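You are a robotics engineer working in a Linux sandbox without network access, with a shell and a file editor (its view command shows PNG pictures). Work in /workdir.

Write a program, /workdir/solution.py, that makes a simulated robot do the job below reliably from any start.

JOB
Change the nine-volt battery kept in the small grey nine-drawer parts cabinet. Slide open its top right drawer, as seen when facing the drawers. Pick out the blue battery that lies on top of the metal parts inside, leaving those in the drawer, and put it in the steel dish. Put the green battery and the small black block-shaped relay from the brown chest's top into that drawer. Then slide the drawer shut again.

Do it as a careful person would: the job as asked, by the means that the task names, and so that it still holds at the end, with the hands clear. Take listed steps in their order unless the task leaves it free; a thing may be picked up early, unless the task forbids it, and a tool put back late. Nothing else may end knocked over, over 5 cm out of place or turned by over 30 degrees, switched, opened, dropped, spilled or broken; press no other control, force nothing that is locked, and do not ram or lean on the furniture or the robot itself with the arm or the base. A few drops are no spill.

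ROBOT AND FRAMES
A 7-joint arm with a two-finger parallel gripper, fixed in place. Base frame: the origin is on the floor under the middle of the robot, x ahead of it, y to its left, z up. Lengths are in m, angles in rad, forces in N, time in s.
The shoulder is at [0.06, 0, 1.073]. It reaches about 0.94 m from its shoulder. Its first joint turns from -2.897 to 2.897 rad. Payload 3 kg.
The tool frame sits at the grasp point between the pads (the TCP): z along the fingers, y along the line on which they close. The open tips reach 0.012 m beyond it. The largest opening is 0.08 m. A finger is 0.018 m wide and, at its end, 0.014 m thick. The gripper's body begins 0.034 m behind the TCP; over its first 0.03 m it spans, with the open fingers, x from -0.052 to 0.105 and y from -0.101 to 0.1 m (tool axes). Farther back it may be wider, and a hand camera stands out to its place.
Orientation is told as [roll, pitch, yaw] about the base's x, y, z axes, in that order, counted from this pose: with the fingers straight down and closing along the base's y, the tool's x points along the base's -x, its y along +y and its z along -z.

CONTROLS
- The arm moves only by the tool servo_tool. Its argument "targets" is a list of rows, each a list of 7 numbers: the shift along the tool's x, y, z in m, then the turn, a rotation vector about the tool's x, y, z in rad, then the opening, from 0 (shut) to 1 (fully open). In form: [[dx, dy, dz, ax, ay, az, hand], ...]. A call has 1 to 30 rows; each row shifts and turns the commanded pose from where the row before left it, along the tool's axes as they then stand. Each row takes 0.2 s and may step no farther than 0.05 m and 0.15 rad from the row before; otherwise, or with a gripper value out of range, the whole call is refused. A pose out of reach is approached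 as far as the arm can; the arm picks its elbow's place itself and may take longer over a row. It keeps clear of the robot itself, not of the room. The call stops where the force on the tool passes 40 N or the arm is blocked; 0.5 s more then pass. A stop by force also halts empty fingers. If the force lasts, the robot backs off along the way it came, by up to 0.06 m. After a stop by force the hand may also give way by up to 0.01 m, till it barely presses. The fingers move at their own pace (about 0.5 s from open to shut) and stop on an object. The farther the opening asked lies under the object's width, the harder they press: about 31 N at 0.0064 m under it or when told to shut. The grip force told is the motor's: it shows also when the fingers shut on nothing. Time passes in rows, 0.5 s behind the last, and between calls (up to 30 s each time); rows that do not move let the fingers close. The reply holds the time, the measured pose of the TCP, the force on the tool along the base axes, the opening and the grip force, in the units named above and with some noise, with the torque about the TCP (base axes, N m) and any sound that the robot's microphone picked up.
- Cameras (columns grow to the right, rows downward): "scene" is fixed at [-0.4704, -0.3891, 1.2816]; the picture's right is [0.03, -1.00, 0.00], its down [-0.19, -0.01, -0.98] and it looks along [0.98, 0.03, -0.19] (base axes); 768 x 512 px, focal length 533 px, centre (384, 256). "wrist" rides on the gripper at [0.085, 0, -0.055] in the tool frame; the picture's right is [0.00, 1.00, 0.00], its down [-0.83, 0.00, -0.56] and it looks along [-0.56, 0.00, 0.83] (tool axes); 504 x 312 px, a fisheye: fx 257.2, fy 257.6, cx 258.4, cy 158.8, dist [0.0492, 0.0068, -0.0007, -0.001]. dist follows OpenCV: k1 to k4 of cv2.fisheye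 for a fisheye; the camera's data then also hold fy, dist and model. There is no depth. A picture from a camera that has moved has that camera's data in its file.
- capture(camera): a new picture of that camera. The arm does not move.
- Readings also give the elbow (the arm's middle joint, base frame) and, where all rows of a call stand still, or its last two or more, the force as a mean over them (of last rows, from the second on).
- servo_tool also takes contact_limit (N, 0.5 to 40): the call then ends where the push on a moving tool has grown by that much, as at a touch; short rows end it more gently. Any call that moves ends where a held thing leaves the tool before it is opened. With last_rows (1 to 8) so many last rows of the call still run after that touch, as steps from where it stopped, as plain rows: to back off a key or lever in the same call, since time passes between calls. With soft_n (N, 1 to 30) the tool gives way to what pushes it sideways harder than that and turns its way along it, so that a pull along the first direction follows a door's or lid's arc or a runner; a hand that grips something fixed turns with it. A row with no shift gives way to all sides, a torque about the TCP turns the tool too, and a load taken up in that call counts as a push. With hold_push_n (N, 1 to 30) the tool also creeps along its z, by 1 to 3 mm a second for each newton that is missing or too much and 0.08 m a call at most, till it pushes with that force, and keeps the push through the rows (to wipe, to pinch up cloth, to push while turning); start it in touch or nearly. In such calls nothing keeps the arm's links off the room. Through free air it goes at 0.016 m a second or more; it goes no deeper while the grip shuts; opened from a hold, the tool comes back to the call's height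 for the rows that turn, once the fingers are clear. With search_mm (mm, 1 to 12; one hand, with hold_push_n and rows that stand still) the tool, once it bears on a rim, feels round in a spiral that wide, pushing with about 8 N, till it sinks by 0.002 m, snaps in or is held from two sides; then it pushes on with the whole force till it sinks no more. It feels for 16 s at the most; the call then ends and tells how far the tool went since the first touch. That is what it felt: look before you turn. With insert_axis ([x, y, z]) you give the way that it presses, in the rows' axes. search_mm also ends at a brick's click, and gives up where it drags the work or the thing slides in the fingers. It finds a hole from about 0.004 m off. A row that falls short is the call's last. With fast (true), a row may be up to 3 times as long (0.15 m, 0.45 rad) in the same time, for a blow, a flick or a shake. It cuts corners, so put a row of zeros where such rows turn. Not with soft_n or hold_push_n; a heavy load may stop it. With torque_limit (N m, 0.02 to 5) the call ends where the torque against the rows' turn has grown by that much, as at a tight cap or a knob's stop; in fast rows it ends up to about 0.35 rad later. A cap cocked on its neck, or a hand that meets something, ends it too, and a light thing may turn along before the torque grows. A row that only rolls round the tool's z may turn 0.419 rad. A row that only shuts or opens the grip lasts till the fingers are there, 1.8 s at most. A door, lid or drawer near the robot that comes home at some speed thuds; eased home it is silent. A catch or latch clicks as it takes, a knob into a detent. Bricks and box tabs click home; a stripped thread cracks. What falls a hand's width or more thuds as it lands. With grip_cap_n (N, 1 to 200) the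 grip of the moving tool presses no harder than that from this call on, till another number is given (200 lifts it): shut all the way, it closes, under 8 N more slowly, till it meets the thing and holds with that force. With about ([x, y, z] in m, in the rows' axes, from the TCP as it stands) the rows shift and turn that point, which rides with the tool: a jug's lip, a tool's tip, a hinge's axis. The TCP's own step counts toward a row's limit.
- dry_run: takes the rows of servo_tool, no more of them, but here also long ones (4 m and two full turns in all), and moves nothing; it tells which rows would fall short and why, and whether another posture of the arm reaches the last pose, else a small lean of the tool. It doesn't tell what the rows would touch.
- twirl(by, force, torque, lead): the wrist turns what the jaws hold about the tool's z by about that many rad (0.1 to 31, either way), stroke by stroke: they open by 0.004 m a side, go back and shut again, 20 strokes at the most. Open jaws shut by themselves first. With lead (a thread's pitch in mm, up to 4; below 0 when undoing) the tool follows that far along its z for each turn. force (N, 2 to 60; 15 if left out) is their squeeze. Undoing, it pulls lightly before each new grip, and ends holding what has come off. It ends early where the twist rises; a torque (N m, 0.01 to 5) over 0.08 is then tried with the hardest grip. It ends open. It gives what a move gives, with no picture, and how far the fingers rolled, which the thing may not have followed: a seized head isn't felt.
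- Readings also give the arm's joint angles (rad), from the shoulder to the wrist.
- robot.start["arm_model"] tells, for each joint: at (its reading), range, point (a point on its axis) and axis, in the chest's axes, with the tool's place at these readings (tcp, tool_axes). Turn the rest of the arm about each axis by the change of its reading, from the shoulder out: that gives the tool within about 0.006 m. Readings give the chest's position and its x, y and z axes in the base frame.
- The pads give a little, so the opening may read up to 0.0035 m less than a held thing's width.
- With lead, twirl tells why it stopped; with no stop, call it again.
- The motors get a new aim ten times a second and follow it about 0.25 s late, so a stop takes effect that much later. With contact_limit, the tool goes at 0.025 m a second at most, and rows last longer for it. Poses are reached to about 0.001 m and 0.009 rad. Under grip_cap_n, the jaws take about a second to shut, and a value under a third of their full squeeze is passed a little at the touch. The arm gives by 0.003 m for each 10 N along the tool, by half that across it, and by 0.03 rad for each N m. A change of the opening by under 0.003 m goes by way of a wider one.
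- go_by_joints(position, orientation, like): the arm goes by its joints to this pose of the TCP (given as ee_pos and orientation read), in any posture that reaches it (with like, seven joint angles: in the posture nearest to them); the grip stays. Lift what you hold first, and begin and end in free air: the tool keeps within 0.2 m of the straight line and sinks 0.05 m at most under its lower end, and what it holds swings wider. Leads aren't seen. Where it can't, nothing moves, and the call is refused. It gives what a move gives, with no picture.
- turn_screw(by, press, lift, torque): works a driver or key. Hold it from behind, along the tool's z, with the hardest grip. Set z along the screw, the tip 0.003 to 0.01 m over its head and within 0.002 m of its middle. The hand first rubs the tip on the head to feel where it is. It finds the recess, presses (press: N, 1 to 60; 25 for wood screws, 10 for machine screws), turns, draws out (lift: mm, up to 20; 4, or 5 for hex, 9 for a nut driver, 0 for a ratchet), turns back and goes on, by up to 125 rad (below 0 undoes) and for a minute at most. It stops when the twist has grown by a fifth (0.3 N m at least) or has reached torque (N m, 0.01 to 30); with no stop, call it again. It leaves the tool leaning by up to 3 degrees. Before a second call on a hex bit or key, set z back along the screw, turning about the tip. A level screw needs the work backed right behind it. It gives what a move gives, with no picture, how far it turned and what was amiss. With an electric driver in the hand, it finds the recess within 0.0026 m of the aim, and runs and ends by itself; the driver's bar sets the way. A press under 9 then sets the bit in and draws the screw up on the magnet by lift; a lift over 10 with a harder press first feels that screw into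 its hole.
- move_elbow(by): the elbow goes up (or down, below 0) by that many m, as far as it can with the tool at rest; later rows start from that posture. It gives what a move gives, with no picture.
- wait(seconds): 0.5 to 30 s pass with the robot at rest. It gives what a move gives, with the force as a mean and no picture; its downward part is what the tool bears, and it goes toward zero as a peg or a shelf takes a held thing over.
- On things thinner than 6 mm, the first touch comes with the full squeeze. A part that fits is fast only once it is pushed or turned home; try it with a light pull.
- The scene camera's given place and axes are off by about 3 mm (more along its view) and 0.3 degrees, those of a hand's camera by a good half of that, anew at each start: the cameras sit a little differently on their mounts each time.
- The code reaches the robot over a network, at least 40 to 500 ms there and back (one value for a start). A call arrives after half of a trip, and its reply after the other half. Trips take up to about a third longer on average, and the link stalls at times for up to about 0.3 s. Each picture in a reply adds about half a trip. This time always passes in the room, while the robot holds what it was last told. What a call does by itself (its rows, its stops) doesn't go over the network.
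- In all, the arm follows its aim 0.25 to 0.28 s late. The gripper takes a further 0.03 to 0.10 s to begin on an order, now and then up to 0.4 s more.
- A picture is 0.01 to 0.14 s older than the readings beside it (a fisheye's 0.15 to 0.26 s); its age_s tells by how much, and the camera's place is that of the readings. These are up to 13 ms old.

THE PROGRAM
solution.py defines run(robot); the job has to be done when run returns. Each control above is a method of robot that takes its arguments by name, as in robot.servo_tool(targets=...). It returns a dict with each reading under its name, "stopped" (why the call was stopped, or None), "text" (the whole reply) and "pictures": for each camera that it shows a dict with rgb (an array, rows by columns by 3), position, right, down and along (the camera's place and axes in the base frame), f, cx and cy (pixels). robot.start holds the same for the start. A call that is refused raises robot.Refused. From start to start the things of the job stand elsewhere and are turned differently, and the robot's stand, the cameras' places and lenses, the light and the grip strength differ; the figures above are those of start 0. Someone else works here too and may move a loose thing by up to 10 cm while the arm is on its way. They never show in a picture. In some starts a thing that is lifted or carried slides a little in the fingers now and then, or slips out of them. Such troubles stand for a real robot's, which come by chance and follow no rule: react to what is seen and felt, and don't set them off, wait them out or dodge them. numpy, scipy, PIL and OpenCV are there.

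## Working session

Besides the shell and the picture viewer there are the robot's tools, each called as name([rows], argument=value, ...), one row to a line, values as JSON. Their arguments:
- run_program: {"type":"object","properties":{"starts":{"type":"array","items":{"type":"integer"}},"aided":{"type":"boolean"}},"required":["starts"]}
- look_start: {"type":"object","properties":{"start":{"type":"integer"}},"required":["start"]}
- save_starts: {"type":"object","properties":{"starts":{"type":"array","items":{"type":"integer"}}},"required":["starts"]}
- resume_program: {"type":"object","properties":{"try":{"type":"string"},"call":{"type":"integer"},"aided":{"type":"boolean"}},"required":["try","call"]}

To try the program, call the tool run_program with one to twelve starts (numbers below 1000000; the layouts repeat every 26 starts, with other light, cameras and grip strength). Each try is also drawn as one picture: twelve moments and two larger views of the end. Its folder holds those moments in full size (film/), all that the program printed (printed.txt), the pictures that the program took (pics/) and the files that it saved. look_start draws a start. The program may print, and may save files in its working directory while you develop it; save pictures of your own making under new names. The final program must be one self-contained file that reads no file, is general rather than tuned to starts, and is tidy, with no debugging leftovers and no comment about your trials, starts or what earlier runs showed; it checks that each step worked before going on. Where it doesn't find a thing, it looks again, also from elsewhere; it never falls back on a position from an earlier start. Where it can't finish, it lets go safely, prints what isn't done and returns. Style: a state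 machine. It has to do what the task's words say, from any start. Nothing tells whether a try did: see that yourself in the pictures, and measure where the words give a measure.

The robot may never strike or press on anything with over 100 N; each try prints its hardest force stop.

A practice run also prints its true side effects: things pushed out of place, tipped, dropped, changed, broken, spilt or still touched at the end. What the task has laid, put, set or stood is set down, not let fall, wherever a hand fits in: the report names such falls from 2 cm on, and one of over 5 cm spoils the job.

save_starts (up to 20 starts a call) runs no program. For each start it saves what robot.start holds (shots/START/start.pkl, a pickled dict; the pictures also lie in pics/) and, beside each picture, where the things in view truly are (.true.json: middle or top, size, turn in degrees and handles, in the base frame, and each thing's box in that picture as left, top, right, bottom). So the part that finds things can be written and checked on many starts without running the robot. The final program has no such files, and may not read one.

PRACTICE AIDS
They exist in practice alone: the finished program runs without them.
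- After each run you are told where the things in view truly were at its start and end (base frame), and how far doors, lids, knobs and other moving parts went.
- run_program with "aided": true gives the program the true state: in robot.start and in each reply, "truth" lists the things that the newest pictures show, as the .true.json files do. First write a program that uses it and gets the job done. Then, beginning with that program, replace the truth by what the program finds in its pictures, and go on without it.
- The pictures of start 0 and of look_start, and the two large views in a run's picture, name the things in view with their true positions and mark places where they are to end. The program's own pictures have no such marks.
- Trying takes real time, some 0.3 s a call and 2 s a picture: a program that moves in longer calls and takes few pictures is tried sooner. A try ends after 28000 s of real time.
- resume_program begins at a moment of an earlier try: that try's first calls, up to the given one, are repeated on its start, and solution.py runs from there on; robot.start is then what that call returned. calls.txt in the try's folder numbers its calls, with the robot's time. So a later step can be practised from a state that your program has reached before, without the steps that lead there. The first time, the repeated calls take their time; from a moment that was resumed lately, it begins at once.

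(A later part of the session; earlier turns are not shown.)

View /workdir/dev/m1.png

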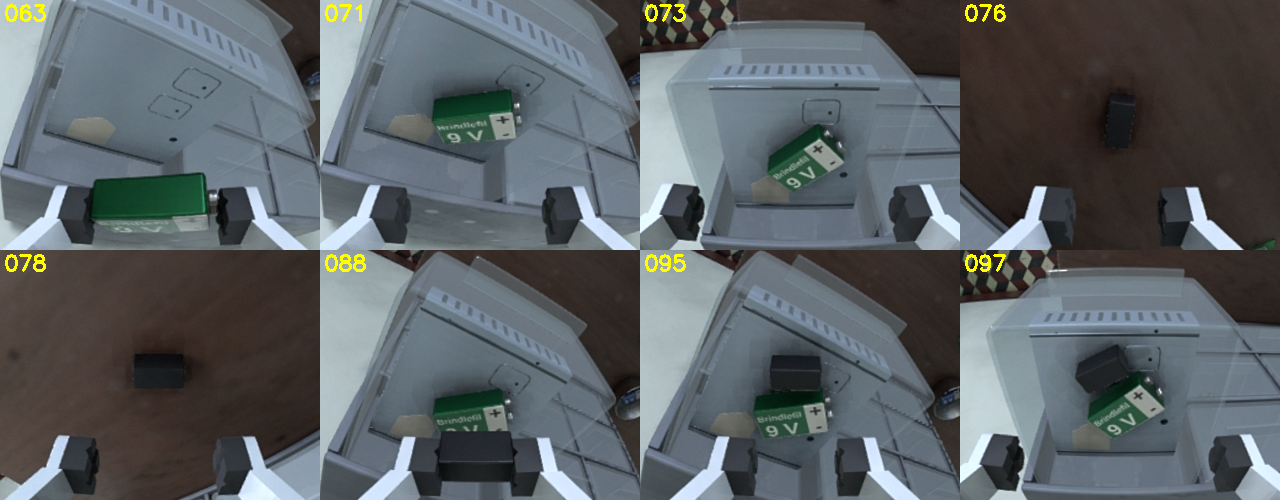

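run_program(starts=[76,77,78,79,80,81,82,83,84,85,86,87])

```text
start 76: the program ran to its end; ended at 215 s after 95 calls; force stops 0; side effects: none; picture: runs/020_start76/film.png
truly, at the start (base frame, m): top right parts cabinet drawer middle [0.785, -0.199, 1.032], slid to -0.0 (shut 0.0, open 0.125); blue nine-volt battery middle [0.766, -0.191, 1.067], turned 180.0 degrees; steel dish middle [0.512, -0.025, 0.82], turned 149.0 degrees; green nine-volt battery middle [0.517, -0.18, 0.808], turned -159.0 degrees; top right parts cabinet drawer inside top [0.787, -0.199, 1.006], turned -90.0 degrees; black relay middle [0.631, -0.237, 0.808], turned -162.0 degrees
truly, at the end (base frame, m): top right parts cabinet drawer middle [0.785, -0.199, 1.032], slid to -0.0 (shut 0.0, open 0.125); blue nine-volt battery middle [0.507, -0.023, 0.812], turned 180.0 degrees; steel dish middle [0.512, -0.025, 0.82], turned 149.0 degrees; green nine-volt battery middle [0.795, -0.19, 1.067], turned -180.0 degrees; top right parts cabinet drawer inside top [0.787, -0.199, 1.006], turned -90.0 degrees; black relay middle [0.751, -0.206, 1.066], turned 180.0 degrees; small green circuit board middle [0.56, 0.16, 0.806], turned -105.0 degrees; middle left parts cabinet drawer middle [0.785, 0.059, 0.935], slid to 0.0 (shut 0.0, open 0.125); blue electrolytic capacitor middle [0.786, 0.059, 1.019], turned -150.0 degrees; top left parts cabinet drawer middle [0.785, 0.059, 1.032], slid to 0.0 (shut 0.0, open 0.125); middle middle parts cabinet drawer middle [0.785, -0.07, 0.935], slid to 0.0 (shut 0.0, open 0.125); top middle parts cabinet drawer middle [0.785, -0.07, 1.032], slid to 0.0 (shut 0.0, open 0.125); green ring choke middle [0.786, -0.07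, 0.915], turned -160.0 degrees; bottom left parts cabinet drawer middle [0.785, 0.059, 0.838], slid to 0.0 (shut 0.0, open 0.125); black electrolytic capacitor middle [0.786, 0.059, 0.827], turned 180.0 degrees; bottom middle parts cabinet drawer middle [0.785, -0.07, 0.838], slid to 0.0 (shut 0.0, open 0.125)
truly, parts that move: top right parts cabinet drawer slides from 0 (shut) to 125 (open) mm: -0 at the start, -0 to 122 on the way, -0 at the end; top middle parts cabinet drawer slides from 0 (shut) to 125 (open) mm: 0 at the start, 0 to 0 on the way, 0 at the end; top left parts cabinet drawer slides from 0 (shut) to 125 (open) mm: 0 at the start, 0 to 0 on the way, 0 at the end; middle middle parts cabinet drawer slides from 0 (shut) to 125 (open) mm: 0 at the start, 0 to 0 on the way, 0 at the end; middle right parts cabinet drawer slides from 0 (shut) to 125 (open) mm: 0 at the start, 0 to 0 on the way, 0 at the end; middle left parts cabinet drawer slides from 0 (shut) to 125 (open) mm: 0 at the start, 0 to 0 on the way, 0 at the end; bottom right parts cabinet drawer slides from 0 (shut) to 125 (open) mm: 0 at the start, 0 to 0 on the way, 0 at the end; bottom middle parts cabinet drawer slides from 0 (shut) to 125 (open) mm: 0 at the start, 0 to 0 on the way, 0 at the end
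Done.

start 77: the program ran to its end; ended at 190 s after 79 calls; force stops 0; side effects: none; picture: runs/020_start77/film.png
truly, at the start (base frame, m): top right parts cabinet drawer middle [0.051, -0.835, 1.032], slid to 0.0 (shut 0.0, open 0.125); blue nine-volt battery middle [0.05, -0.816, 1.067], turned 90.0 degrees; steel dish middle [0.121, -0.678, 0.82], turned -39.0 degrees; green nine-volt battery middle [0.295, -0.514, 0.808], turned -28.0 degrees; black relay middle [0.228, -0.689, 0.808], turned 165.0 degrees
truly, at the end (base frame, m): top right parts cabinet drawer middle [0.051, -0.835, 1.032], slid to -0.0 (shut 0.0, open 0.125); blue nine-volt battery middle [0.121, -0.687, 0.812], turned 74.0 degrees; steel dish middle [0.122, -0.679, 0.82], turned -39.0 degrees; black relay middle [0.041, -0.797, 1.066], turned -179.0 degrees; middle right parts cabinet drawer middle [0.051, -0.835, 0.935], slid to 0.0 (shut 0.0, open 0.125); finned heat sink middle [0.05, -0.835, 1.021], turned 90.0 degrees; aluminium power unit middle [0.05, -0.835, 1.047], turned -180.0 degrees; middle middle parts cabinet drawer middle [0.18, -0.835, 0.935], slid to 0.0 (shut 0.0, open 0.125); top middle parts cabinet drawer middle [0.18, -0.835, 1.032], slid to 0.0 (shut 0.0, open 0.125); green ring choke middle [0.18, -0.836, 0.915], turned 110.0 degrees; bottom right parts cabinet drawer middle [0.051, -0.835, 0.838], slid to 0.0 (shut 0.0, open 0.125); bottom middle parts cabinet drawer middle [0.18, -0.835, 0.838], slid to 0.0 (shut 0.0, open 0.125); yellow film capacitor middle [0.051, -0.836, 0.819], turned 100.0 degrees; middle left parts cabinet drawer middle [0.31, -0.835, 0.935], slid to 0.0 (shut 0.0, open 0.125); small green circuit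 board middle [0.41, -0.61, 0.806], turned 165.0 degrees; blue electrolytic capacitor middle [0.31, -0.836, 1.019], turned 120.0 degrees
truly, parts that move: top right parts cabinet drawer slides from 0 (shut) to 125 (open) mm: 0 at the start, 0 to 121.1 on the way, -0 at the end; top middle parts cabinet drawer slides from 0 (shut) to 125 (open) mm: 0 at the start, 0 to 0 on the way, 0 at the end; top left parts cabinet drawer slides from 0 (shut) to 125 (open) mm: 0 at the start, 0 to 0 on the way, 0 at the end; middle middle parts cabinet drawer slides from 0 (shut) to 125 (open) mm: 0 at the start, 0 to 0 on the way, 0 at the end; middle right parts cabinet drawer slides from 0 (shut) to 125 (open) mm: 0 at the start, 0 to 0 on the way, 0 at the end; middle left parts cabinet drawer slides from 0 (shut) to 125 (open) mm: 0 at the start, 0 to 0 on the way, 0 at the end; bottom right parts cabinet drawer slides from 0 (shut) to 125 (open) mm: 0 at the start, 0 to 0 on the way, 0 at the end; bottom middle parts cabinet drawer slides from 0 (shut) to 125 (open) mm: 0 at the start, 0 to 0 on the way, 0 at the end
Done.

start 78: the program ran to its end; ended at 234 s after 100 calls; force stops 0; side effects: none; picture: runs/020_start78/film.png
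truly, at the start (base frame, m): top right parts cabinet drawer middle [0.414, -0.696, 1.032], slid to 0.0 (shut 0.0, open 0.125); blue nine-volt battery middle [0.4, -0.683, 1.067], turned 135.0 degrees; steel dish middle [0.62, -0.322, 0.82], turned 33.0 degrees; green nine-volt battery middle [0.31, -0.557, 0.808], turned -71.0 degrees; black relay middle [0.327, -0.306, 0.808], turned 44.0 degrees
truly, at the end (base frame, m): top right parts cabinet drawer middle [0.414, -0.696, 1.032], slid to -0.0 (shut 0.0, open 0.125); blue nine-volt battery middle [0.617, -0.32, 0.812], turned 120.0 degrees; steel dish middle [0.619, -0.322, 0.82], turned 34.0 degrees; black relay middle [0.385, -0.676, 1.066], turned 135.0 degrees; small green circuit board middle [0.509, -0.283, 0.806], turned -150.0 degrees; middle left parts cabinet drawer middle [0.597, -0.513, 0.935], slid to 0.0 (shut 0.0, open 0.125); blue screwdriver middle [0.792, -0.085, 0.812], turned 150.0 degrees; blue electrolytic capacitor middle [0.598, -0.514, 1.019], turned 165.0 degrees; top left parts cabinet drawer middle [0.597, -0.513, 1.032], slid to 0.0 (shut 0.0, open 0.125); bottom left parts cabinet drawer middle [0.597, -0.513, 0.838], slid to 0.0 (shut 0.0, open 0.125); black electrolytic capacitor middle [0.598, -0.514, 0.827], turned 135.0 degrees; top brown chest drawer middle [0.533, -0.307, 0.642], slid to 0.0 (shut 0.0, open 0.343); middle middle parts cabinet drawer middle [0.506, -0.605, 0.935], slid to 0.0 (shut 0.0, open 0.125); green ring choke middle [0.507, -0.606, 0.915], turned 155.0 degrees; top middle parts cabinet drawer middle [0.506, -0.605, 1.032], slid to 0.0 (shut 0.0, open 0.125); bottom middle parts cabinet drawer middle [0.506, -0.605, 0.838], slid to 0.0 (shut 0.0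, open 0.125)
truly, parts that move: top right parts cabinet drawer slides from 0 (shut) to 125 (open) mm: 0 at the start, 0 to 122 on the way, -0 at the end; top middle parts cabinet drawer slides from 0 (shut) to 125 (open) mm: 0 at the start, 0 to 0 on the way, 0 at the end; top left parts cabinet drawer slides from 0 (shut) to 125 (open) mm: 0 at the start, 0 to 0 on the way, 0 at the end; middle middle parts cabinet drawer slides from 0 (shut) to 125 (open) mm: 0 at the start, 0 to 0 on the way, 0 at the end; middle right parts cabinet drawer slides from 0 (shut) to 125 (open) mm: 0 at the start, 0 to 0 on the way, 0 at the end; middle left parts cabinet drawer slides from 0 (shut) to 125 (open) mm: 0 at the start, 0 to 0 on the way, 0 at the end; bottom right parts cabinet drawer slides from 0 (shut) to 125 (open) mm: 0 at the start, 0 to 0 on the way, 0 at the end; bottom middle parts cabinet drawer slides from 0 (shut) to 125 (open) mm: 0 at the start, 0 to 0 on the way, 0 at the end
The green battery slipped out of the fingers.
The blue battery slipped out of the fingers.
Done.

start 79: the program ran to its end; ended at 362 s after 184 calls; force stops 0; side effects: none; picture: runs/020_start79/film.png
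truly, at the start (base frame, m): top right parts cabinet drawer middle [0.413, 0.697, 1.032], slid to 0.0 (shut 0.0, open 0.125); blue nine-volt battery middle [0.4, 0.683, 1.067], turned -135.0 degrees; steel dish middle [0.078, 0.598, 0.82], turned -43.0 degrees; green nine-volt battery middle [0.183, 0.524, 0.808], turned 111.0 degrees; top right parts cabinet drawer inside top [0.414, 0.698, 1.006], turned -45.0 degrees; black relay middle [0.281, 0.566, 0.808], turned 65.0 degrees
truly, at the end (base frame, m): top right parts cabinet drawer middle [0.413, 0.697, 1.032], slid to -0.0 (shut 0.0, open 0.125); blue nine-volt battery middle [0.079, 0.598, 0.812], turned -135.0 degrees; steel dish middle [0.078, 0.598, 0.82], turned -43.0 degrees; small green circuit board middle [0.0, 0.792, 0.806], turned -60.0 degrees; middle left parts cabinet drawer middle [0.23, 0.88, 0.935], slid to 0.0 (shut 0.0, open 0.125); blue electrolytic capacitor middle [0.231, 0.881, 1.019], turned -105.0 degrees; top left parts cabinet drawer middle [0.23, 0.88, 1.032], slid to 0.0 (shut 0.0, open 0.125); middle middle parts cabinet drawer middle [0.322, 0.788, 0.935], slid to 0.0 (shut 0.0, open 0.125); green ring choke middle [0.323, 0.789, 0.915], turned -115.0 degrees; bottom left parts cabinet drawer middle [0.23, 0.88, 0.838], slid to 0.0 (shut 0.0, open 0.125); black electrolytic capacitor middle [0.231, 0.881, 0.827], turned -135.0 degrees; bottom middle parts cabinet drawer middle [0.322, 0.788, 0.838], slid to 0.0 (shut 0.0, open 0.125); middle right parts cabinet drawer middle [0.413, 0.697, 0.935], slid to 0.0 (shut 0.0, open 0.125); finned heat sink middle [0.413, 0.696, 1.021], turned -135.0 degrees; top brown chest drawer middle [0.024, 0.816, 0.642], slid to 0.0 (shut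 0.0, open 0.343); aluminium power unit middle [0.413, 0.696, 1.047], turned -45.0 degrees
truly, parts that move: top right parts cabinet drawer slides from 0 (shut) to 125 (open) mm: 0 at the start, 0 to 121.2 on the way, -0 at the end; top middle parts cabinet drawer slides from 0 (shut) to 125 (open) mm: 0 at the start, 0 to 0 on the way, 0 at the end; top left parts cabinet drawer slides from 0 (shut) to 125 (open) mm: 0 at the start, 0 to 0 on the way, 0 at the end; middle middle parts cabinet drawer slides from 0 (shut) to 125 (open) mm: 0 at the start, 0 to 0 on the way, 0 at the end; middle right parts cabinet drawer slides from 0 (shut) to 125 (open) mm: 0 at the start, 0 to 0 on the way, 0 at the end; middle left parts cabinet drawer slides from 0 (shut) to 125 (open) mm: 0 at the start, 0 to 0 on the way, 0 at the end; bottom right parts cabinet drawer slides from 0 (shut) to 125 (open) mm: 0 at the start, 0 to 0 on the way, 0 at the end; bottom middle parts cabinet drawer slides from 0 (shut) to 125 (open) mm: 0 at the start, 0 to 0 on the way, 0 at the end
The green battery slipped out of the fingers.
The green battery slipped out of the fingers.
The relay slipped out of the fingers.
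The relay slipped out of the fingers.
Done.

start 80: the program ran to its end; ended at 196 s after 96 calls; force stops 0; side effects: none; picture: runs/020_start80/film.png
truly, at the start (base frame, m): top right parts cabinet drawer middle [0.835, -0.149, 1.032], slid to 0.0 (shut 0.0, open 0.125); blue nine-volt battery middle [0.816, -0.15, 1.067], turned 180.0 degrees; steel dish middle [0.544, 0.059, 0.82], turned -140.0 degrees; green nine-volt battery middle [0.547, -0.12, 0.808], turned 121.0 degrees; black relay middle [0.712, -0.154, 0.808], turned -149.0 degrees
truly, at the end (base frame, m): top right parts cabinet drawer middle [0.835, -0.149, 1.032], slid to -0.0 (shut 0.0, open 0.125); blue nine-volt battery middle [0.54, 0.059, 0.812], turned 178.0 degrees; steel dish middle [0.544, 0.059, 0.82], turned -140.0 degrees; black relay middle [0.799, -0.159, 1.066], turned -179.0 degrees; small green circuit board middle [0.61, 0.21, 0.806], turned -105.0 degrees; middle left parts cabinet drawer middle [0.835, 0.109, 0.935], slid to 0.0 (shut 0.0, open 0.125); top left parts cabinet drawer middle [0.835, 0.109, 1.032], slid to 0.0 (shut 0.0, open 0.125); middle middle parts cabinet drawer middle [0.835, -0.02, 0.935], slid to 0.0 (shut 0.0, open 0.125); top middle parts cabinet drawer middle [0.835, -0.02, 1.032], slid to 0.0 (shut 0.0, open 0.125); green ring choke middle [0.836, -0.02, 0.915], turned -160.0 degrees; bottom left parts cabinet drawer middle [0.835, 0.109, 0.838], slid to 0.0 (shut 0.0, open 0.125); black electrolytic capacitor middle [0.836, 0.109, 0.827], turned 180.0 degrees; bottom middle parts cabinet drawer middle [0.835, -0.02, 0.838], slid to 0.0 (shut 0.0, open 0.125); middle right parts cabinet drawer middle [0.835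, -0.149, 0.935], slid to 0.0 (shut 0.0, open 0.125); finned heat sink middle [0.835, -0.15, 1.021], turned 180.0 degrees; aluminium power unit middle [0.835, -0.15, 1.047], turned -90.0 degrees
truly, parts that move: top right parts cabinet drawer slides from 0 (shut) to 125 (open) mm: 0 at the start, 0 to 123.7 on the way, -0 at the end; top middle parts cabinet drawer slides from 0 (shut) to 125 (open) mm: 0 at the start, 0 to 0 on the way, 0 at the end; top left parts cabinet drawer slides from 0 (shut) to 125 (open) mm: 0 at the start, 0 to 0 on the way, 0 at the end; middle middle parts cabinet drawer slides from 0 (shut) to 125 (open) mm: 0 at the start, 0 to 0 on the way, 0 at the end; middle right parts cabinet drawer slides from 0 (shut) to 125 (open) mm: 0 at the start, 0 to 0 on the way, 0 at the end; middle left parts cabinet drawer slides from 0 (shut) to 125 (open) mm: 0 at the start, 0 to 0 on the way, 0 at the end; bottom right parts cabinet drawer slides from 0 (shut) to 125 (open) mm: 0 at the start, 0 to 0 on the way, 0 at the end; bottom middle parts cabinet drawer slides from 0 (shut) to 125 (open) mm: 0 at the start, 0 to 0 on the way, 0 at the end
Done.

start 81: the program ran to its end; ended at 194 s after 94 calls; force stops 0; side effects: none; picture: runs/020_start81/film.png
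truly, at the start (base frame, m): top right parts cabinet drawer middle [0.414, -0.696, 1.032], slid to 0.0 (shut 0.0, open 0.125); blue nine-volt battery middle [0.4, -0.683, 1.067], turned 135.0 degrees; steel dish middle [0.429, -0.476, 0.82], turned -59.0 degrees; green nine-volt battery middle [0.285, -0.373, 0.808], turned -158.0 degrees; top right parts cabinet drawer inside top [0.415, -0.697, 1.006], turned -135.0 degrees; black relay middle [0.246, -0.61, 0.808], turned -172.0 degrees; top left parts cabinet drawer middle [0.597, -0.513, 1.032], slid to 0.0 (shut 0.0, open 0.125)
truly, at the end (base frame, m): top right parts cabinet drawer middle [0.414, -0.696, 1.032], slid to -0.0 (shut 0.0, open 0.125); blue nine-volt battery middle [0.375, -0.486, 0.812], turned 90.0 degrees; steel dish middle [0.374, -0.489, 0.82], turned -59.0 degrees; green nine-volt battery middle [0.428, -0.7, 1.067], turned 135.0 degrees; top right parts cabinet drawer inside top [0.415, -0.697, 1.006], turned -135.0 degrees; black relay middle [0.384, -0.676, 1.066], turned 136.0 degrees; middle middle parts cabinet drawer middle [0.506, -0.605, 0.935], slid to 0.0 (shut 0.0, open 0.125); green ring choke middle [0.507, -0.606, 0.915], turned 155.0 degrees; top middle parts cabinet drawer middle [0.506, -0.605, 1.032], slid to 0.0 (shut 0.0, open 0.125); middle left parts cabinet drawer middle [0.597, -0.513, 0.935], slid to 0.0 (shut 0.0, open 0.125); bottom middle parts cabinet drawer middle [0.506, -0.605, 0.838], slid to 0.0 (shut 0.0, open 0.125); bottom left parts cabinet drawer middle [0.597, -0.513, 0.838], slid to 0.0 (shut 0.0, open 0.125); black electrolytic capacitor middle [0.598, -0.514, 0.827], turned 135.0 degrees; small green circuit board middle [0.509, -0.283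, 0.806], turned -150.0 degrees; middle right parts cabinet drawer middle [0.414, -0.696, 0.935], slid to 0.0 (shut 0.0, open 0.125); finned heat sink middle [0.414, -0.696, 1.021], turned 135.0 degrees
truly, parts that move: top right parts cabinet drawer slides from 0 (shut) to 125 (open) mm: 0 at the start, 0 to 121.8 on the way, -0 at the end; top left parts cabinet drawer slides from 0 (shut) to 125 (open) mm: 0 at the start, 0 to 0 on the way, 0 at the end; top middle parts cabinet drawer slides from 0 (shut) to 125 (open) mm: 0 at the start, 0 to 0 on the way, 0 at the end; middle middle parts cabinet drawer slides from 0 (shut) to 125 (open) mm: 0 at the start, 0 to 0 on the way, 0 at the end; middle right parts cabinet drawer slides from 0 (shut) to 125 (open) mm: 0 at the start, 0 to 0 on the way, 0 at the end; middle left parts cabinet drawer slides from 0 (shut) to 125 (open) mm: 0 at the start, 0 to 0 on the way, 0 at the end; bottom right parts cabinet drawer slides from 0 (shut) to 125 (open) mm: 0 at the start, 0 to 0 on the way, 0 at the end; bottom middle parts cabinet drawer slides from 0 (shut) to 125 (open) mm: 0 at the start, 0 to 0 on the way, 0 at the end
Done.

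start 82: the program ran to its end; ended at 167 s after 79 calls; force stops 0; side effects: none; picture: runs/020_start82/film.png
truly, at the start (base frame, m): top right parts cabinet drawer middle [0.414, -0.696, 1.032], slid to 0.0 (shut 0.0, open 0.125); blue nine-volt battery middle [0.4, -0.683, 1.067], turned 135.0 degrees; steel dish middle [0.356, -0.328, 0.82], turned -158.0 degrees; green nine-volt battery middle [0.407, -0.431, 0.808], turned -131.0 degrees; top right parts cabinet drawer inside top [0.415, -0.697, 1.006], turned -135.0 degrees; black relay middle [0.346, -0.484, 0.808], turned 32.0 degrees
truly, at the end (base frame, m): top right parts cabinet drawer middle [0.414, -0.696, 1.032], slid to -0.0 (shut 0.0, open 0.125); blue nine-volt battery middle [0.355, -0.326, 0.812], turned 135.0 degrees; steel dish middle [0.356, -0.328, 0.82], turned -158.0 degrees; green nine-volt battery middle [0.422, -0.706, 1.067], turned -136.0 degrees; top right parts cabinet drawer inside top [0.415, -0.697, 1.006], turned -135.0 degrees; black relay middle [0.383, -0.676, 1.066], turned 46.0 degrees; small green circuit board middle [0.509, -0.283, 0.806], turned -150.0 degrees; middle left parts cabinet drawer middle [0.597, -0.513, 0.935], slid to 0.0 (shut 0.0, open 0.125); blue electrolytic capacitor middle [0.598, -0.514, 1.019], turned 165.0 degrees; top left parts cabinet drawer middle [0.597, -0.513, 1.032], slid to 0.0 (shut 0.0, open 0.125); middle middle parts cabinet drawer middle [0.506, -0.605, 0.935], slid to 0.0 (shut 0.0, open 0.125); green ring choke middle [0.507, -0.606, 0.915], turned 155.0 degrees; top middle parts cabinet drawer middle [0.506, -0.605, 1.032], slid to 0.0 (shut 0.0, open 0.125); bottom left parts cabinet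 drawer middle [0.597, -0.513, 0.838], slid to 0.0 (shut 0.0, open 0.125); black electrolytic capacitor middle [0.598, -0.514, 0.827], turned 135.0 degrees; bottom middle parts cabinet drawer middle [0.506, -0.605, 0.838], slid to 0.0 (shut 0.0, open 0.125)
truly, parts that move: top right parts cabinet drawer slides from 0 (shut) to 125 (open) mm: 0 at the start, 0 to 122.1 on the way, -0 at the end; top middle parts cabinet drawer slides from 0 (shut) to 125 (open) mm: 0 at the start, 0 to 0 on the way, 0 at the end; top left parts cabinet drawer slides from 0 (shut) to 125 (open) mm: 0 at the start, 0 to 0 on the way, 0 at the end; middle middle parts cabinet drawer slides from 0 (shut) to 125 (open) mm: 0 at the start, 0 to 0 on the way, 0 at the end; middle right parts cabinet drawer slides from 0 (shut) to 125 (open) mm: 0 at the start, 0 to 0 on the way, 0 at the end; middle left parts cabinet drawer slides from 0 (shut) to 125 (open) mm: 0 at the start, 0 to 0 on the way, 0 at the end; bottom right parts cabinet drawer slides from 0 (shut) to 125 (open) mm: 0 at the start, 0 to 0 on the way, 0 at the end; bottom middle parts cabinet drawer slides from 0 (shut) to 125 (open) mm: 0 at the start, 0 to 0 on the way, 0 at the end
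Done.

start 83: the program ran to its end; ended at 206 s after 99 calls; force stops 0; side effects: none; picture: runs/020_start83/film.png
truly, at the start (base frame, m): top right parts cabinet drawer middle [0.484, 0.697, 1.032], slid to 0.0 (shut 0.0, open 0.125); blue nine-volt battery middle [0.478, 0.69, 1.067], turned -135.0 degrees; steel dish middle [0.233, 0.603, 0.82], turned 25.0 degrees; green nine-volt battery middle [0.334, 0.661, 0.808], turned -60.0 degrees; top right parts cabinet drawer inside top [0.485, 0.698, 1.006], turned -45.0 degrees; black relay middle [0.265, 0.49, 0.808], turned 159.0 degrees
truly, at the end (base frame, m): top right parts cabinet drawer middle [0.484, 0.697, 1.032], slid to -0.0 (shut 0.0, open 0.125); blue nine-volt battery middle [0.228, 0.601, 0.812], turned -150.0 degrees; steel dish middle [0.233, 0.603, 0.82], turned 25.0 degrees; green nine-volt battery middle [0.487, 0.712, 1.067], turned -134.0 degrees; top right parts cabinet drawer inside top [0.485, 0.698, 1.006], turned -45.0 degrees; black relay middle [0.464, 0.666, 1.066], turned -135.0 degrees; middle right parts cabinet drawer middle [0.484, 0.697, 0.935], slid to 0.0 (shut 0.0, open 0.125); middle middle parts cabinet drawer middle [0.392, 0.789, 0.935], slid to 0.0 (shut 0.0, open 0.125); finned heat sink middle [0.491, 0.704, 1.021], turned -135.0 degrees; top middle parts cabinet drawer middle [0.392, 0.789, 1.032], slid to 0.0 (shut 0.0, open 0.125); green ring choke middle [0.393, 0.79, 0.915], turned -115.0 degrees; aluminium power unit middle [0.491, 0.704, 1.047], turned -45.0 degrees; bottom right parts cabinet drawer middle [0.484, 0.697, 0.838], slid to 0.0 (shut 0.0, open 0.125); yellow film capacitor middle [0.485, 0.698, 0.819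], turned -125.0 degrees; bottom middle parts cabinet drawer middle [0.392, 0.789, 0.838], slid to 0.0 (shut 0.0, open 0.125); middle left parts cabinet drawer middle [0.301, 0.88, 0.935], slid to 0.0 (shut 0.0, open 0.125)
truly, parts that move: top right parts cabinet drawer slides from 0 (shut) to 125 (open) mm: 0 at the start, 0 to 124.8 on the way, -0 at the end; top middle parts cabinet drawer slides from 0 (shut) to 125 (open) mm: 0 at the start, 0 to 0 on the way, 0 at the end; top left parts cabinet drawer slides from 0 (shut) to 125 (open) mm: 0 at the start, 0 to 0 on the way, 0 at the end; middle middle parts cabinet drawer slides from 0 (shut) to 125 (open) mm: 0 at the start, 0 to 0 on the way, 0 at the end; middle right parts cabinet drawer slides from 0 (shut) to 125 (open) mm: 0 at the start, 0 to 0 on the way, 0 at the end; middle left parts cabinet drawer slides from 0 (shut) to 125 (open) mm: 0 at the start, 0 to 0 on the way, 0 at the end; bottom right parts cabinet drawer slides from 0 (shut) to 125 (open) mm: 0 at the start, 0 to 0 on the way, 0 at the end; bottom middle parts cabinet drawer slides from 0 (shut) to 125 (open) mm: 0 at the start, 0 to 0 on the way, 0 at the end
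Done.

start 84: the program ran to its end; ended at 18 s after 21 calls; force stops 0; side effects: none; picture: runs/020_start84/film.png
truly, at the start (base frame, m): top right parts cabinet drawer middle [0.099, 0.785, 1.032], slid to 0.0 (shut 0.0, open 0.125); blue nine-volt battery middle [0.1, 0.773, 1.067], turned -90.0 degrees; steel dish middle [0.1, 0.491, 0.82], turned 28.0 degrees; green nine-volt battery middle [0.172, 0.605, 0.808], turned -20.0 degrees; black relay middle [0.058, 0.62, 0.808], turned 92.0 degrees
truly, at the end (base frame, m): top right parts cabinet drawer middle [0.099, 0.785, 1.032], slid to 0.0 (shut 0.0, open 0.125); blue nine-volt battery middle [0.1, 0.773, 1.067], turned -90.0 degrees; steel dish middle [0.1, 0.491, 0.82], turned 28.0 degrees; green nine-volt battery middle [0.172, 0.605, 0.808], turned -20.0 degrees; black relay middle [0.058, 0.62, 0.808], turned 92.0 degrees
truly, parts that move: top right parts cabinet drawer slides from 0 (shut) to 125 (open) mm: 0 at the start, 0 to 0 on the way, 0 at the end
Setback: the arm has no way to look at the cabinet.
Setback: the arm has no way to look at the cabinet.
Setback: the arm has no way to look at the cabinet.
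Setback: the arm has no way to look at the cabinet.
Setback: the arm has no way to look at the cabinet.
Setback: the arm has no way to look at the cabinet.
Setback: the arm has no way to look at the cabinet.
Setback: the arm has no way to look at the cabinet.
Not done: the blue battery isn't in the dish; the green battery isn't in the drawer; the relay isn't in the drawer.

start 85: the program ran to its end; ended at 217 s after 91 calls; force stops 0; side effects: none; picture: runs/020_start85/film.png
truly, at the start (base frame, m): top right parts cabinet drawer middle [0.343, -0.767, 1.032], slid to 0.0 (shut 0.0, open 0.125); blue nine-volt battery middle [0.325, -0.759, 1.067], turned 135.0 degrees; steel dish middle [0.266, -0.605, 0.82], turned 57.0 degrees; green nine-volt battery middle [0.378, -0.437, 0.808], turned -122.0 degrees; black relay middle [0.126, -0.549, 0.808], turned -135.0 degrees
truly, at the end (base frame, m): top right parts cabinet drawer middle [0.343, -0.767, 1.032], slid to -0.0 (shut 0.0, open 0.125); blue nine-volt battery middle [0.272, -0.612, 0.812], turned 135.0 degrees; steel dish middle [0.266, -0.605, 0.82], turned 57.0 degrees; black relay middle [0.313, -0.749, 1.066], turned 135.0 degrees; middle right parts cabinet drawer middle [0.343, -0.767, 0.935], slid to 0.0 (shut 0.0, open 0.125); finned heat sink middle [0.338, -0.772, 1.021], turned 135.0 degrees; aluminium power unit middle [0.338, -0.772, 1.047], turned -135.0 degrees; middle middle parts cabinet drawer middle [0.435, -0.675, 0.935], slid to 0.0 (shut 0.0, open 0.125); green ring choke middle [0.436, -0.676, 0.915], turned 155.0 degrees; bottom right parts cabinet drawer middle [0.343, -0.767, 0.838], slid to 0.0 (shut 0.0, open 0.125); yellow film capacitor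 middle [0.344, -0.768, 0.819], turned 145.0 degrees; bottom middle parts cabinet drawer middle [0.435, -0.675, 0.838], slid to 0.0 (shut 0.0, open 0.125); middle left parts cabinet drawer middle [0.526, -0.584, 0.935], slid to 0.0 (shut 0.0, open 0.125); small green circuit board middle [0.438, -0.354, 0.806], turned -150.0 degrees; bottom left parts cabinet drawer middle [0.526, -0.584, 0.838], slid to 0.0 (shut 0.0, open 0.125)
truly, parts that move: top right parts cabinet drawer slides from 0 (shut) to 125 (open) mm: 0 at the start, 0 to 121.4 on the way, -0 at the end; top middle parts cabinet drawer slides from 0 (shut) to 125 (open) mm: 0 at the start, 0 to 0 on the way, 0 at the end; top left parts cabinet drawer slides from 0 (shut) to 125 (open) mm: 0 at the start, 0 to 0 on the way, 0 at the end; middle middle parts cabinet drawer slides from 0 (shut) to 125 (open) mm: 0 at the start, 0 to 0 on the way, 0 at the end; middle right parts cabinet drawer slides from 0 (shut) to 125 (open) mm: 0 at the start, 0 to 0 on the way, 0 at the end; middle left parts cabinet drawer slides from 0 (shut) to 125 (open) mm: 0 at the start, 0 to 0 on the way, 0 at the end; bottom right parts cabinet drawer slides from 0 (shut) to 125 (open) mm: 0 at the start, 0 to 0 on the way, 0 at the end; bottom middle parts cabinet drawer slides from 0 (shut) to 125 (open) mm: 0 at the start, 0 to 0 on the way, 0 at the end
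Done.

start 86: the program ran to its end; ended at 259 s after 105 calls; force stops 1, the hardest at 40 N; side effects: none; picture: runs/020_start86/film.png
truly, at the start (base frame, m): top right parts cabinet drawer middle [0.413, 0.485, 1.032], slid to 0.0 (shut 0.0, open 0.125); steel dish middle [0.071, 0.688, 0.82], turned -73.0 degrees; green nine-volt battery middle [0.23, 0.444, 0.808], turned 94.0 degrees; black relay middle [0.205, 0.496, 0.808], turned -74.0 degrees; aluminium power unit middle [0.423, 0.494, 1.047], turned -45.0 degrees; top middle parts cabinet drawer middle [0.322, 0.576, 1.032], slid to 0.0 (shut 0.0, open 0.125)
truly, at the end (base frame, m): top right parts cabinet drawer middle [0.413, 0.485, 1.032], slid to -0.0 (shut 0.0, open 0.125); blue nine-volt battery middle [0.068, 0.688, 0.812], turned -165.0 degrees; steel dish middle [0.071, 0.688, 0.82], turned -72.0 degrees; small green circuit board middle [0.0, 0.58, 0.806], turned -60.0 degrees; middle left parts cabinet drawer middle [0.23, 0.668, 0.935], slid to 0.0 (shut 0.0, open 0.125); top left parts cabinet drawer middle [0.23, 0.668, 1.032], slid to 0.0 (shut 0.0, open 0.125); bottom left parts cabinet drawer middle [0.23, 0.668, 0.838], slid to 0.0 (shut 0.0, open 0.125); black electrolytic capacitor middle [0.231, 0.669, 0.827], turned -135.0 degrees; middle middle parts cabinet drawer middle [0.322, 0.576, 0.935], slid to 0.0 (shut 0.0, open 0.125); top middle parts cabinet drawer middle [0.322, 0.576, 1.032], slid to 0.0 (shut 0.0, open 0.125); bottom middle parts cabinet drawer middle [0.322, 0.576, 0.838], slid to 0.0 (shut 0.0, open 0.125); top brown chest drawer middle [0.024, 0.604, 0.642], slid to 0.0 (shut 0.0, open 0.343); middle right parts cabinet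 drawer middle [0.413, 0.485, 0.935], slid to 0.0 (shut 0.0, open 0.125); aluminium power unit middle [0.423, 0.493, 1.047], turned -45.0 degrees; bottom right parts cabinet drawer middle [0.413, 0.485, 0.838], slid to 0.0 (shut 0.0, open 0.125); blue screwdriver middle [-0.198, 0.863, 0.812], turned -120.0 degrees
truly, parts that move: top right parts cabinet drawer slides from 0 (shut) to 125 (open) mm: 0 at the start, 0 to 124 on the way, -0 at the end; top middle parts cabinet drawer slides from 0 (shut) to 125 (open) mm: 0 at the start, 0 to 0 on the way, 0 at the end; top left parts cabinet drawer slides from 0 (shut) to 125 (open) mm: 0 at the start, 0 to 0 on the way, 0 at the end; middle middle parts cabinet drawer slides from 0 (shut) to 125 (open) mm: 0 at the start, 0 to 0 on the way, 0 at the end; middle right parts cabinet drawer slides from 0 (shut) to 125 (open) mm: 0 at the start, 0 to 0 on the way, 0 at the end; middle left parts cabinet drawer slides from 0 (shut) to 125 (open) mm: 0 at the start, 0 to 0 on the way, 0 at the end; bottom right parts cabinet drawer slides from 0 (shut) to 125 (open) mm: 0 at the start, 0 to 0 on the way, 0 at the end; bottom middle parts cabinet drawer slides from 0 (shut) to 125 (open) mm: 0 at the start, 0 to 0 on the way, 0 at the end
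Done.

start 87: the program ran to its end; ended at 179 s after 80 calls; force stops 0; side effects: none; picture: runs/020_start87/film.png
truly, at the start (base frame, m): top right parts cabinet drawer middle [0.696, 0.414, 1.032], slid to 0.0 (shut 0.0, open 0.125); blue nine-volt battery middle [0.683, 0.401, 1.067], turned -135.0 degrees; steel dish middle [0.348, 0.601, 0.82], turned -72.0 degrees; green nine-volt battery middle [0.472, 0.36, 0.808], turned -5.0 degrees; black relay middle [0.422, 0.272, 0.808], turned -66.0 degrees; aluminium power unit middle [0.696, 0.414, 1.047], turned -45.0 degrees; finned heat sink middle [0.696, 0.414, 1.021], turned -135.0 degrees; top middle parts cabinet drawer middle [0.605, 0.506, 1.032], slid to 0.0 (shut 0.0, open 0.125)
truly, at the end (base frame, m): top right parts cabinet drawer middle [0.696, 0.414, 1.032], slid to -0.0 (shut 0.0, open 0.125); blue nine-volt battery middle [0.344, 0.601, 0.812], turned -165.0 degrees; steel dish middle [0.348, 0.601, 0.82], turned -72.0 degrees; black relay middle [0.674, 0.384, 1.066], turned -135.0 degrees; small green circuit board middle [0.283, 0.509, 0.806], turned -60.0 degrees; middle left parts cabinet drawer middle [0.513, 0.597, 0.935], slid to 0.0 (shut 0.0, open 0.125); top left parts cabinet drawer middle [0.513, 0.597, 1.032], slid to 0.0 (shut 0.0, open 0.125); bottom left parts cabinet drawer middle [0.513, 0.597, 0.838], slid to 0.0 (shut 0.0, open 0.125); black electrolytic capacitor middle [0.514, 0.598, 0.827], turned -135.0 degrees; middle middle parts cabinet drawer middle [0.605, 0.506, 0.935], slid to 0.0 (shut 0.0, open 0.125); green ring choke middle [0.606, 0.507, 0.915], turned -115.0 degrees; top middle parts cabinet drawer middle [0.605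, 0.506, 1.032], slid to 0.0 (shut 0.0, open 0.125); bottom middle parts cabinet drawer middle [0.605, 0.506, 0.838], slid to 0.0 (shut 0.0, open 0.125); top brown chest drawer middle [0.307, 0.533, 0.642], slid to 0.0 (shut 0.0, open 0.343); middle right parts cabinet drawer middle [0.696, 0.414, 0.935], slid to 0.0 (shut 0.0, open 0.125); finned heat sink middle [0.696, 0.414, 1.021], turned -135.0 degrees
truly, parts that move: top right parts cabinet drawer slides from 0 (shut) to 125 (open) mm: 0 at the start, 0 to 122.6 on the way, -0 at the end; top middle parts cabinet drawer slides from 0 (shut) to 125 (open) mm: 0 at the start, 0 to 0 on the way, 0 at the end; top left parts cabinet drawer slides from 0 (shut) to 125 (open) mm: 0 at the start, 0 to 0 on the way, 0 at the end; middle middle parts cabinet drawer slides from 0 (shut) to 125 (open) mm: 0 at the start, 0 to 0 on the way, 0 at the end; middle left parts cabinet drawer slides from 0 (shut) to 125 (open) mm: 0 at the start, 0 to 0 on the way, 0 at the end; middle right parts cabinet drawer slides from 0 (shut) to 125 (open) mm: 0 at the start, 0 to 0 on the way, 0 at the end; bottom right parts cabinet drawer slides from 0 (shut) to 125 (open) mm: 0 at the start, 0 to 0 on the way, 0 at the end; bottom middle parts cabinet drawer slides from 0 (shut) to 125 (open) mm: 0 at the start, 0 to 0 on the way, 0 at the end
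Done.
```

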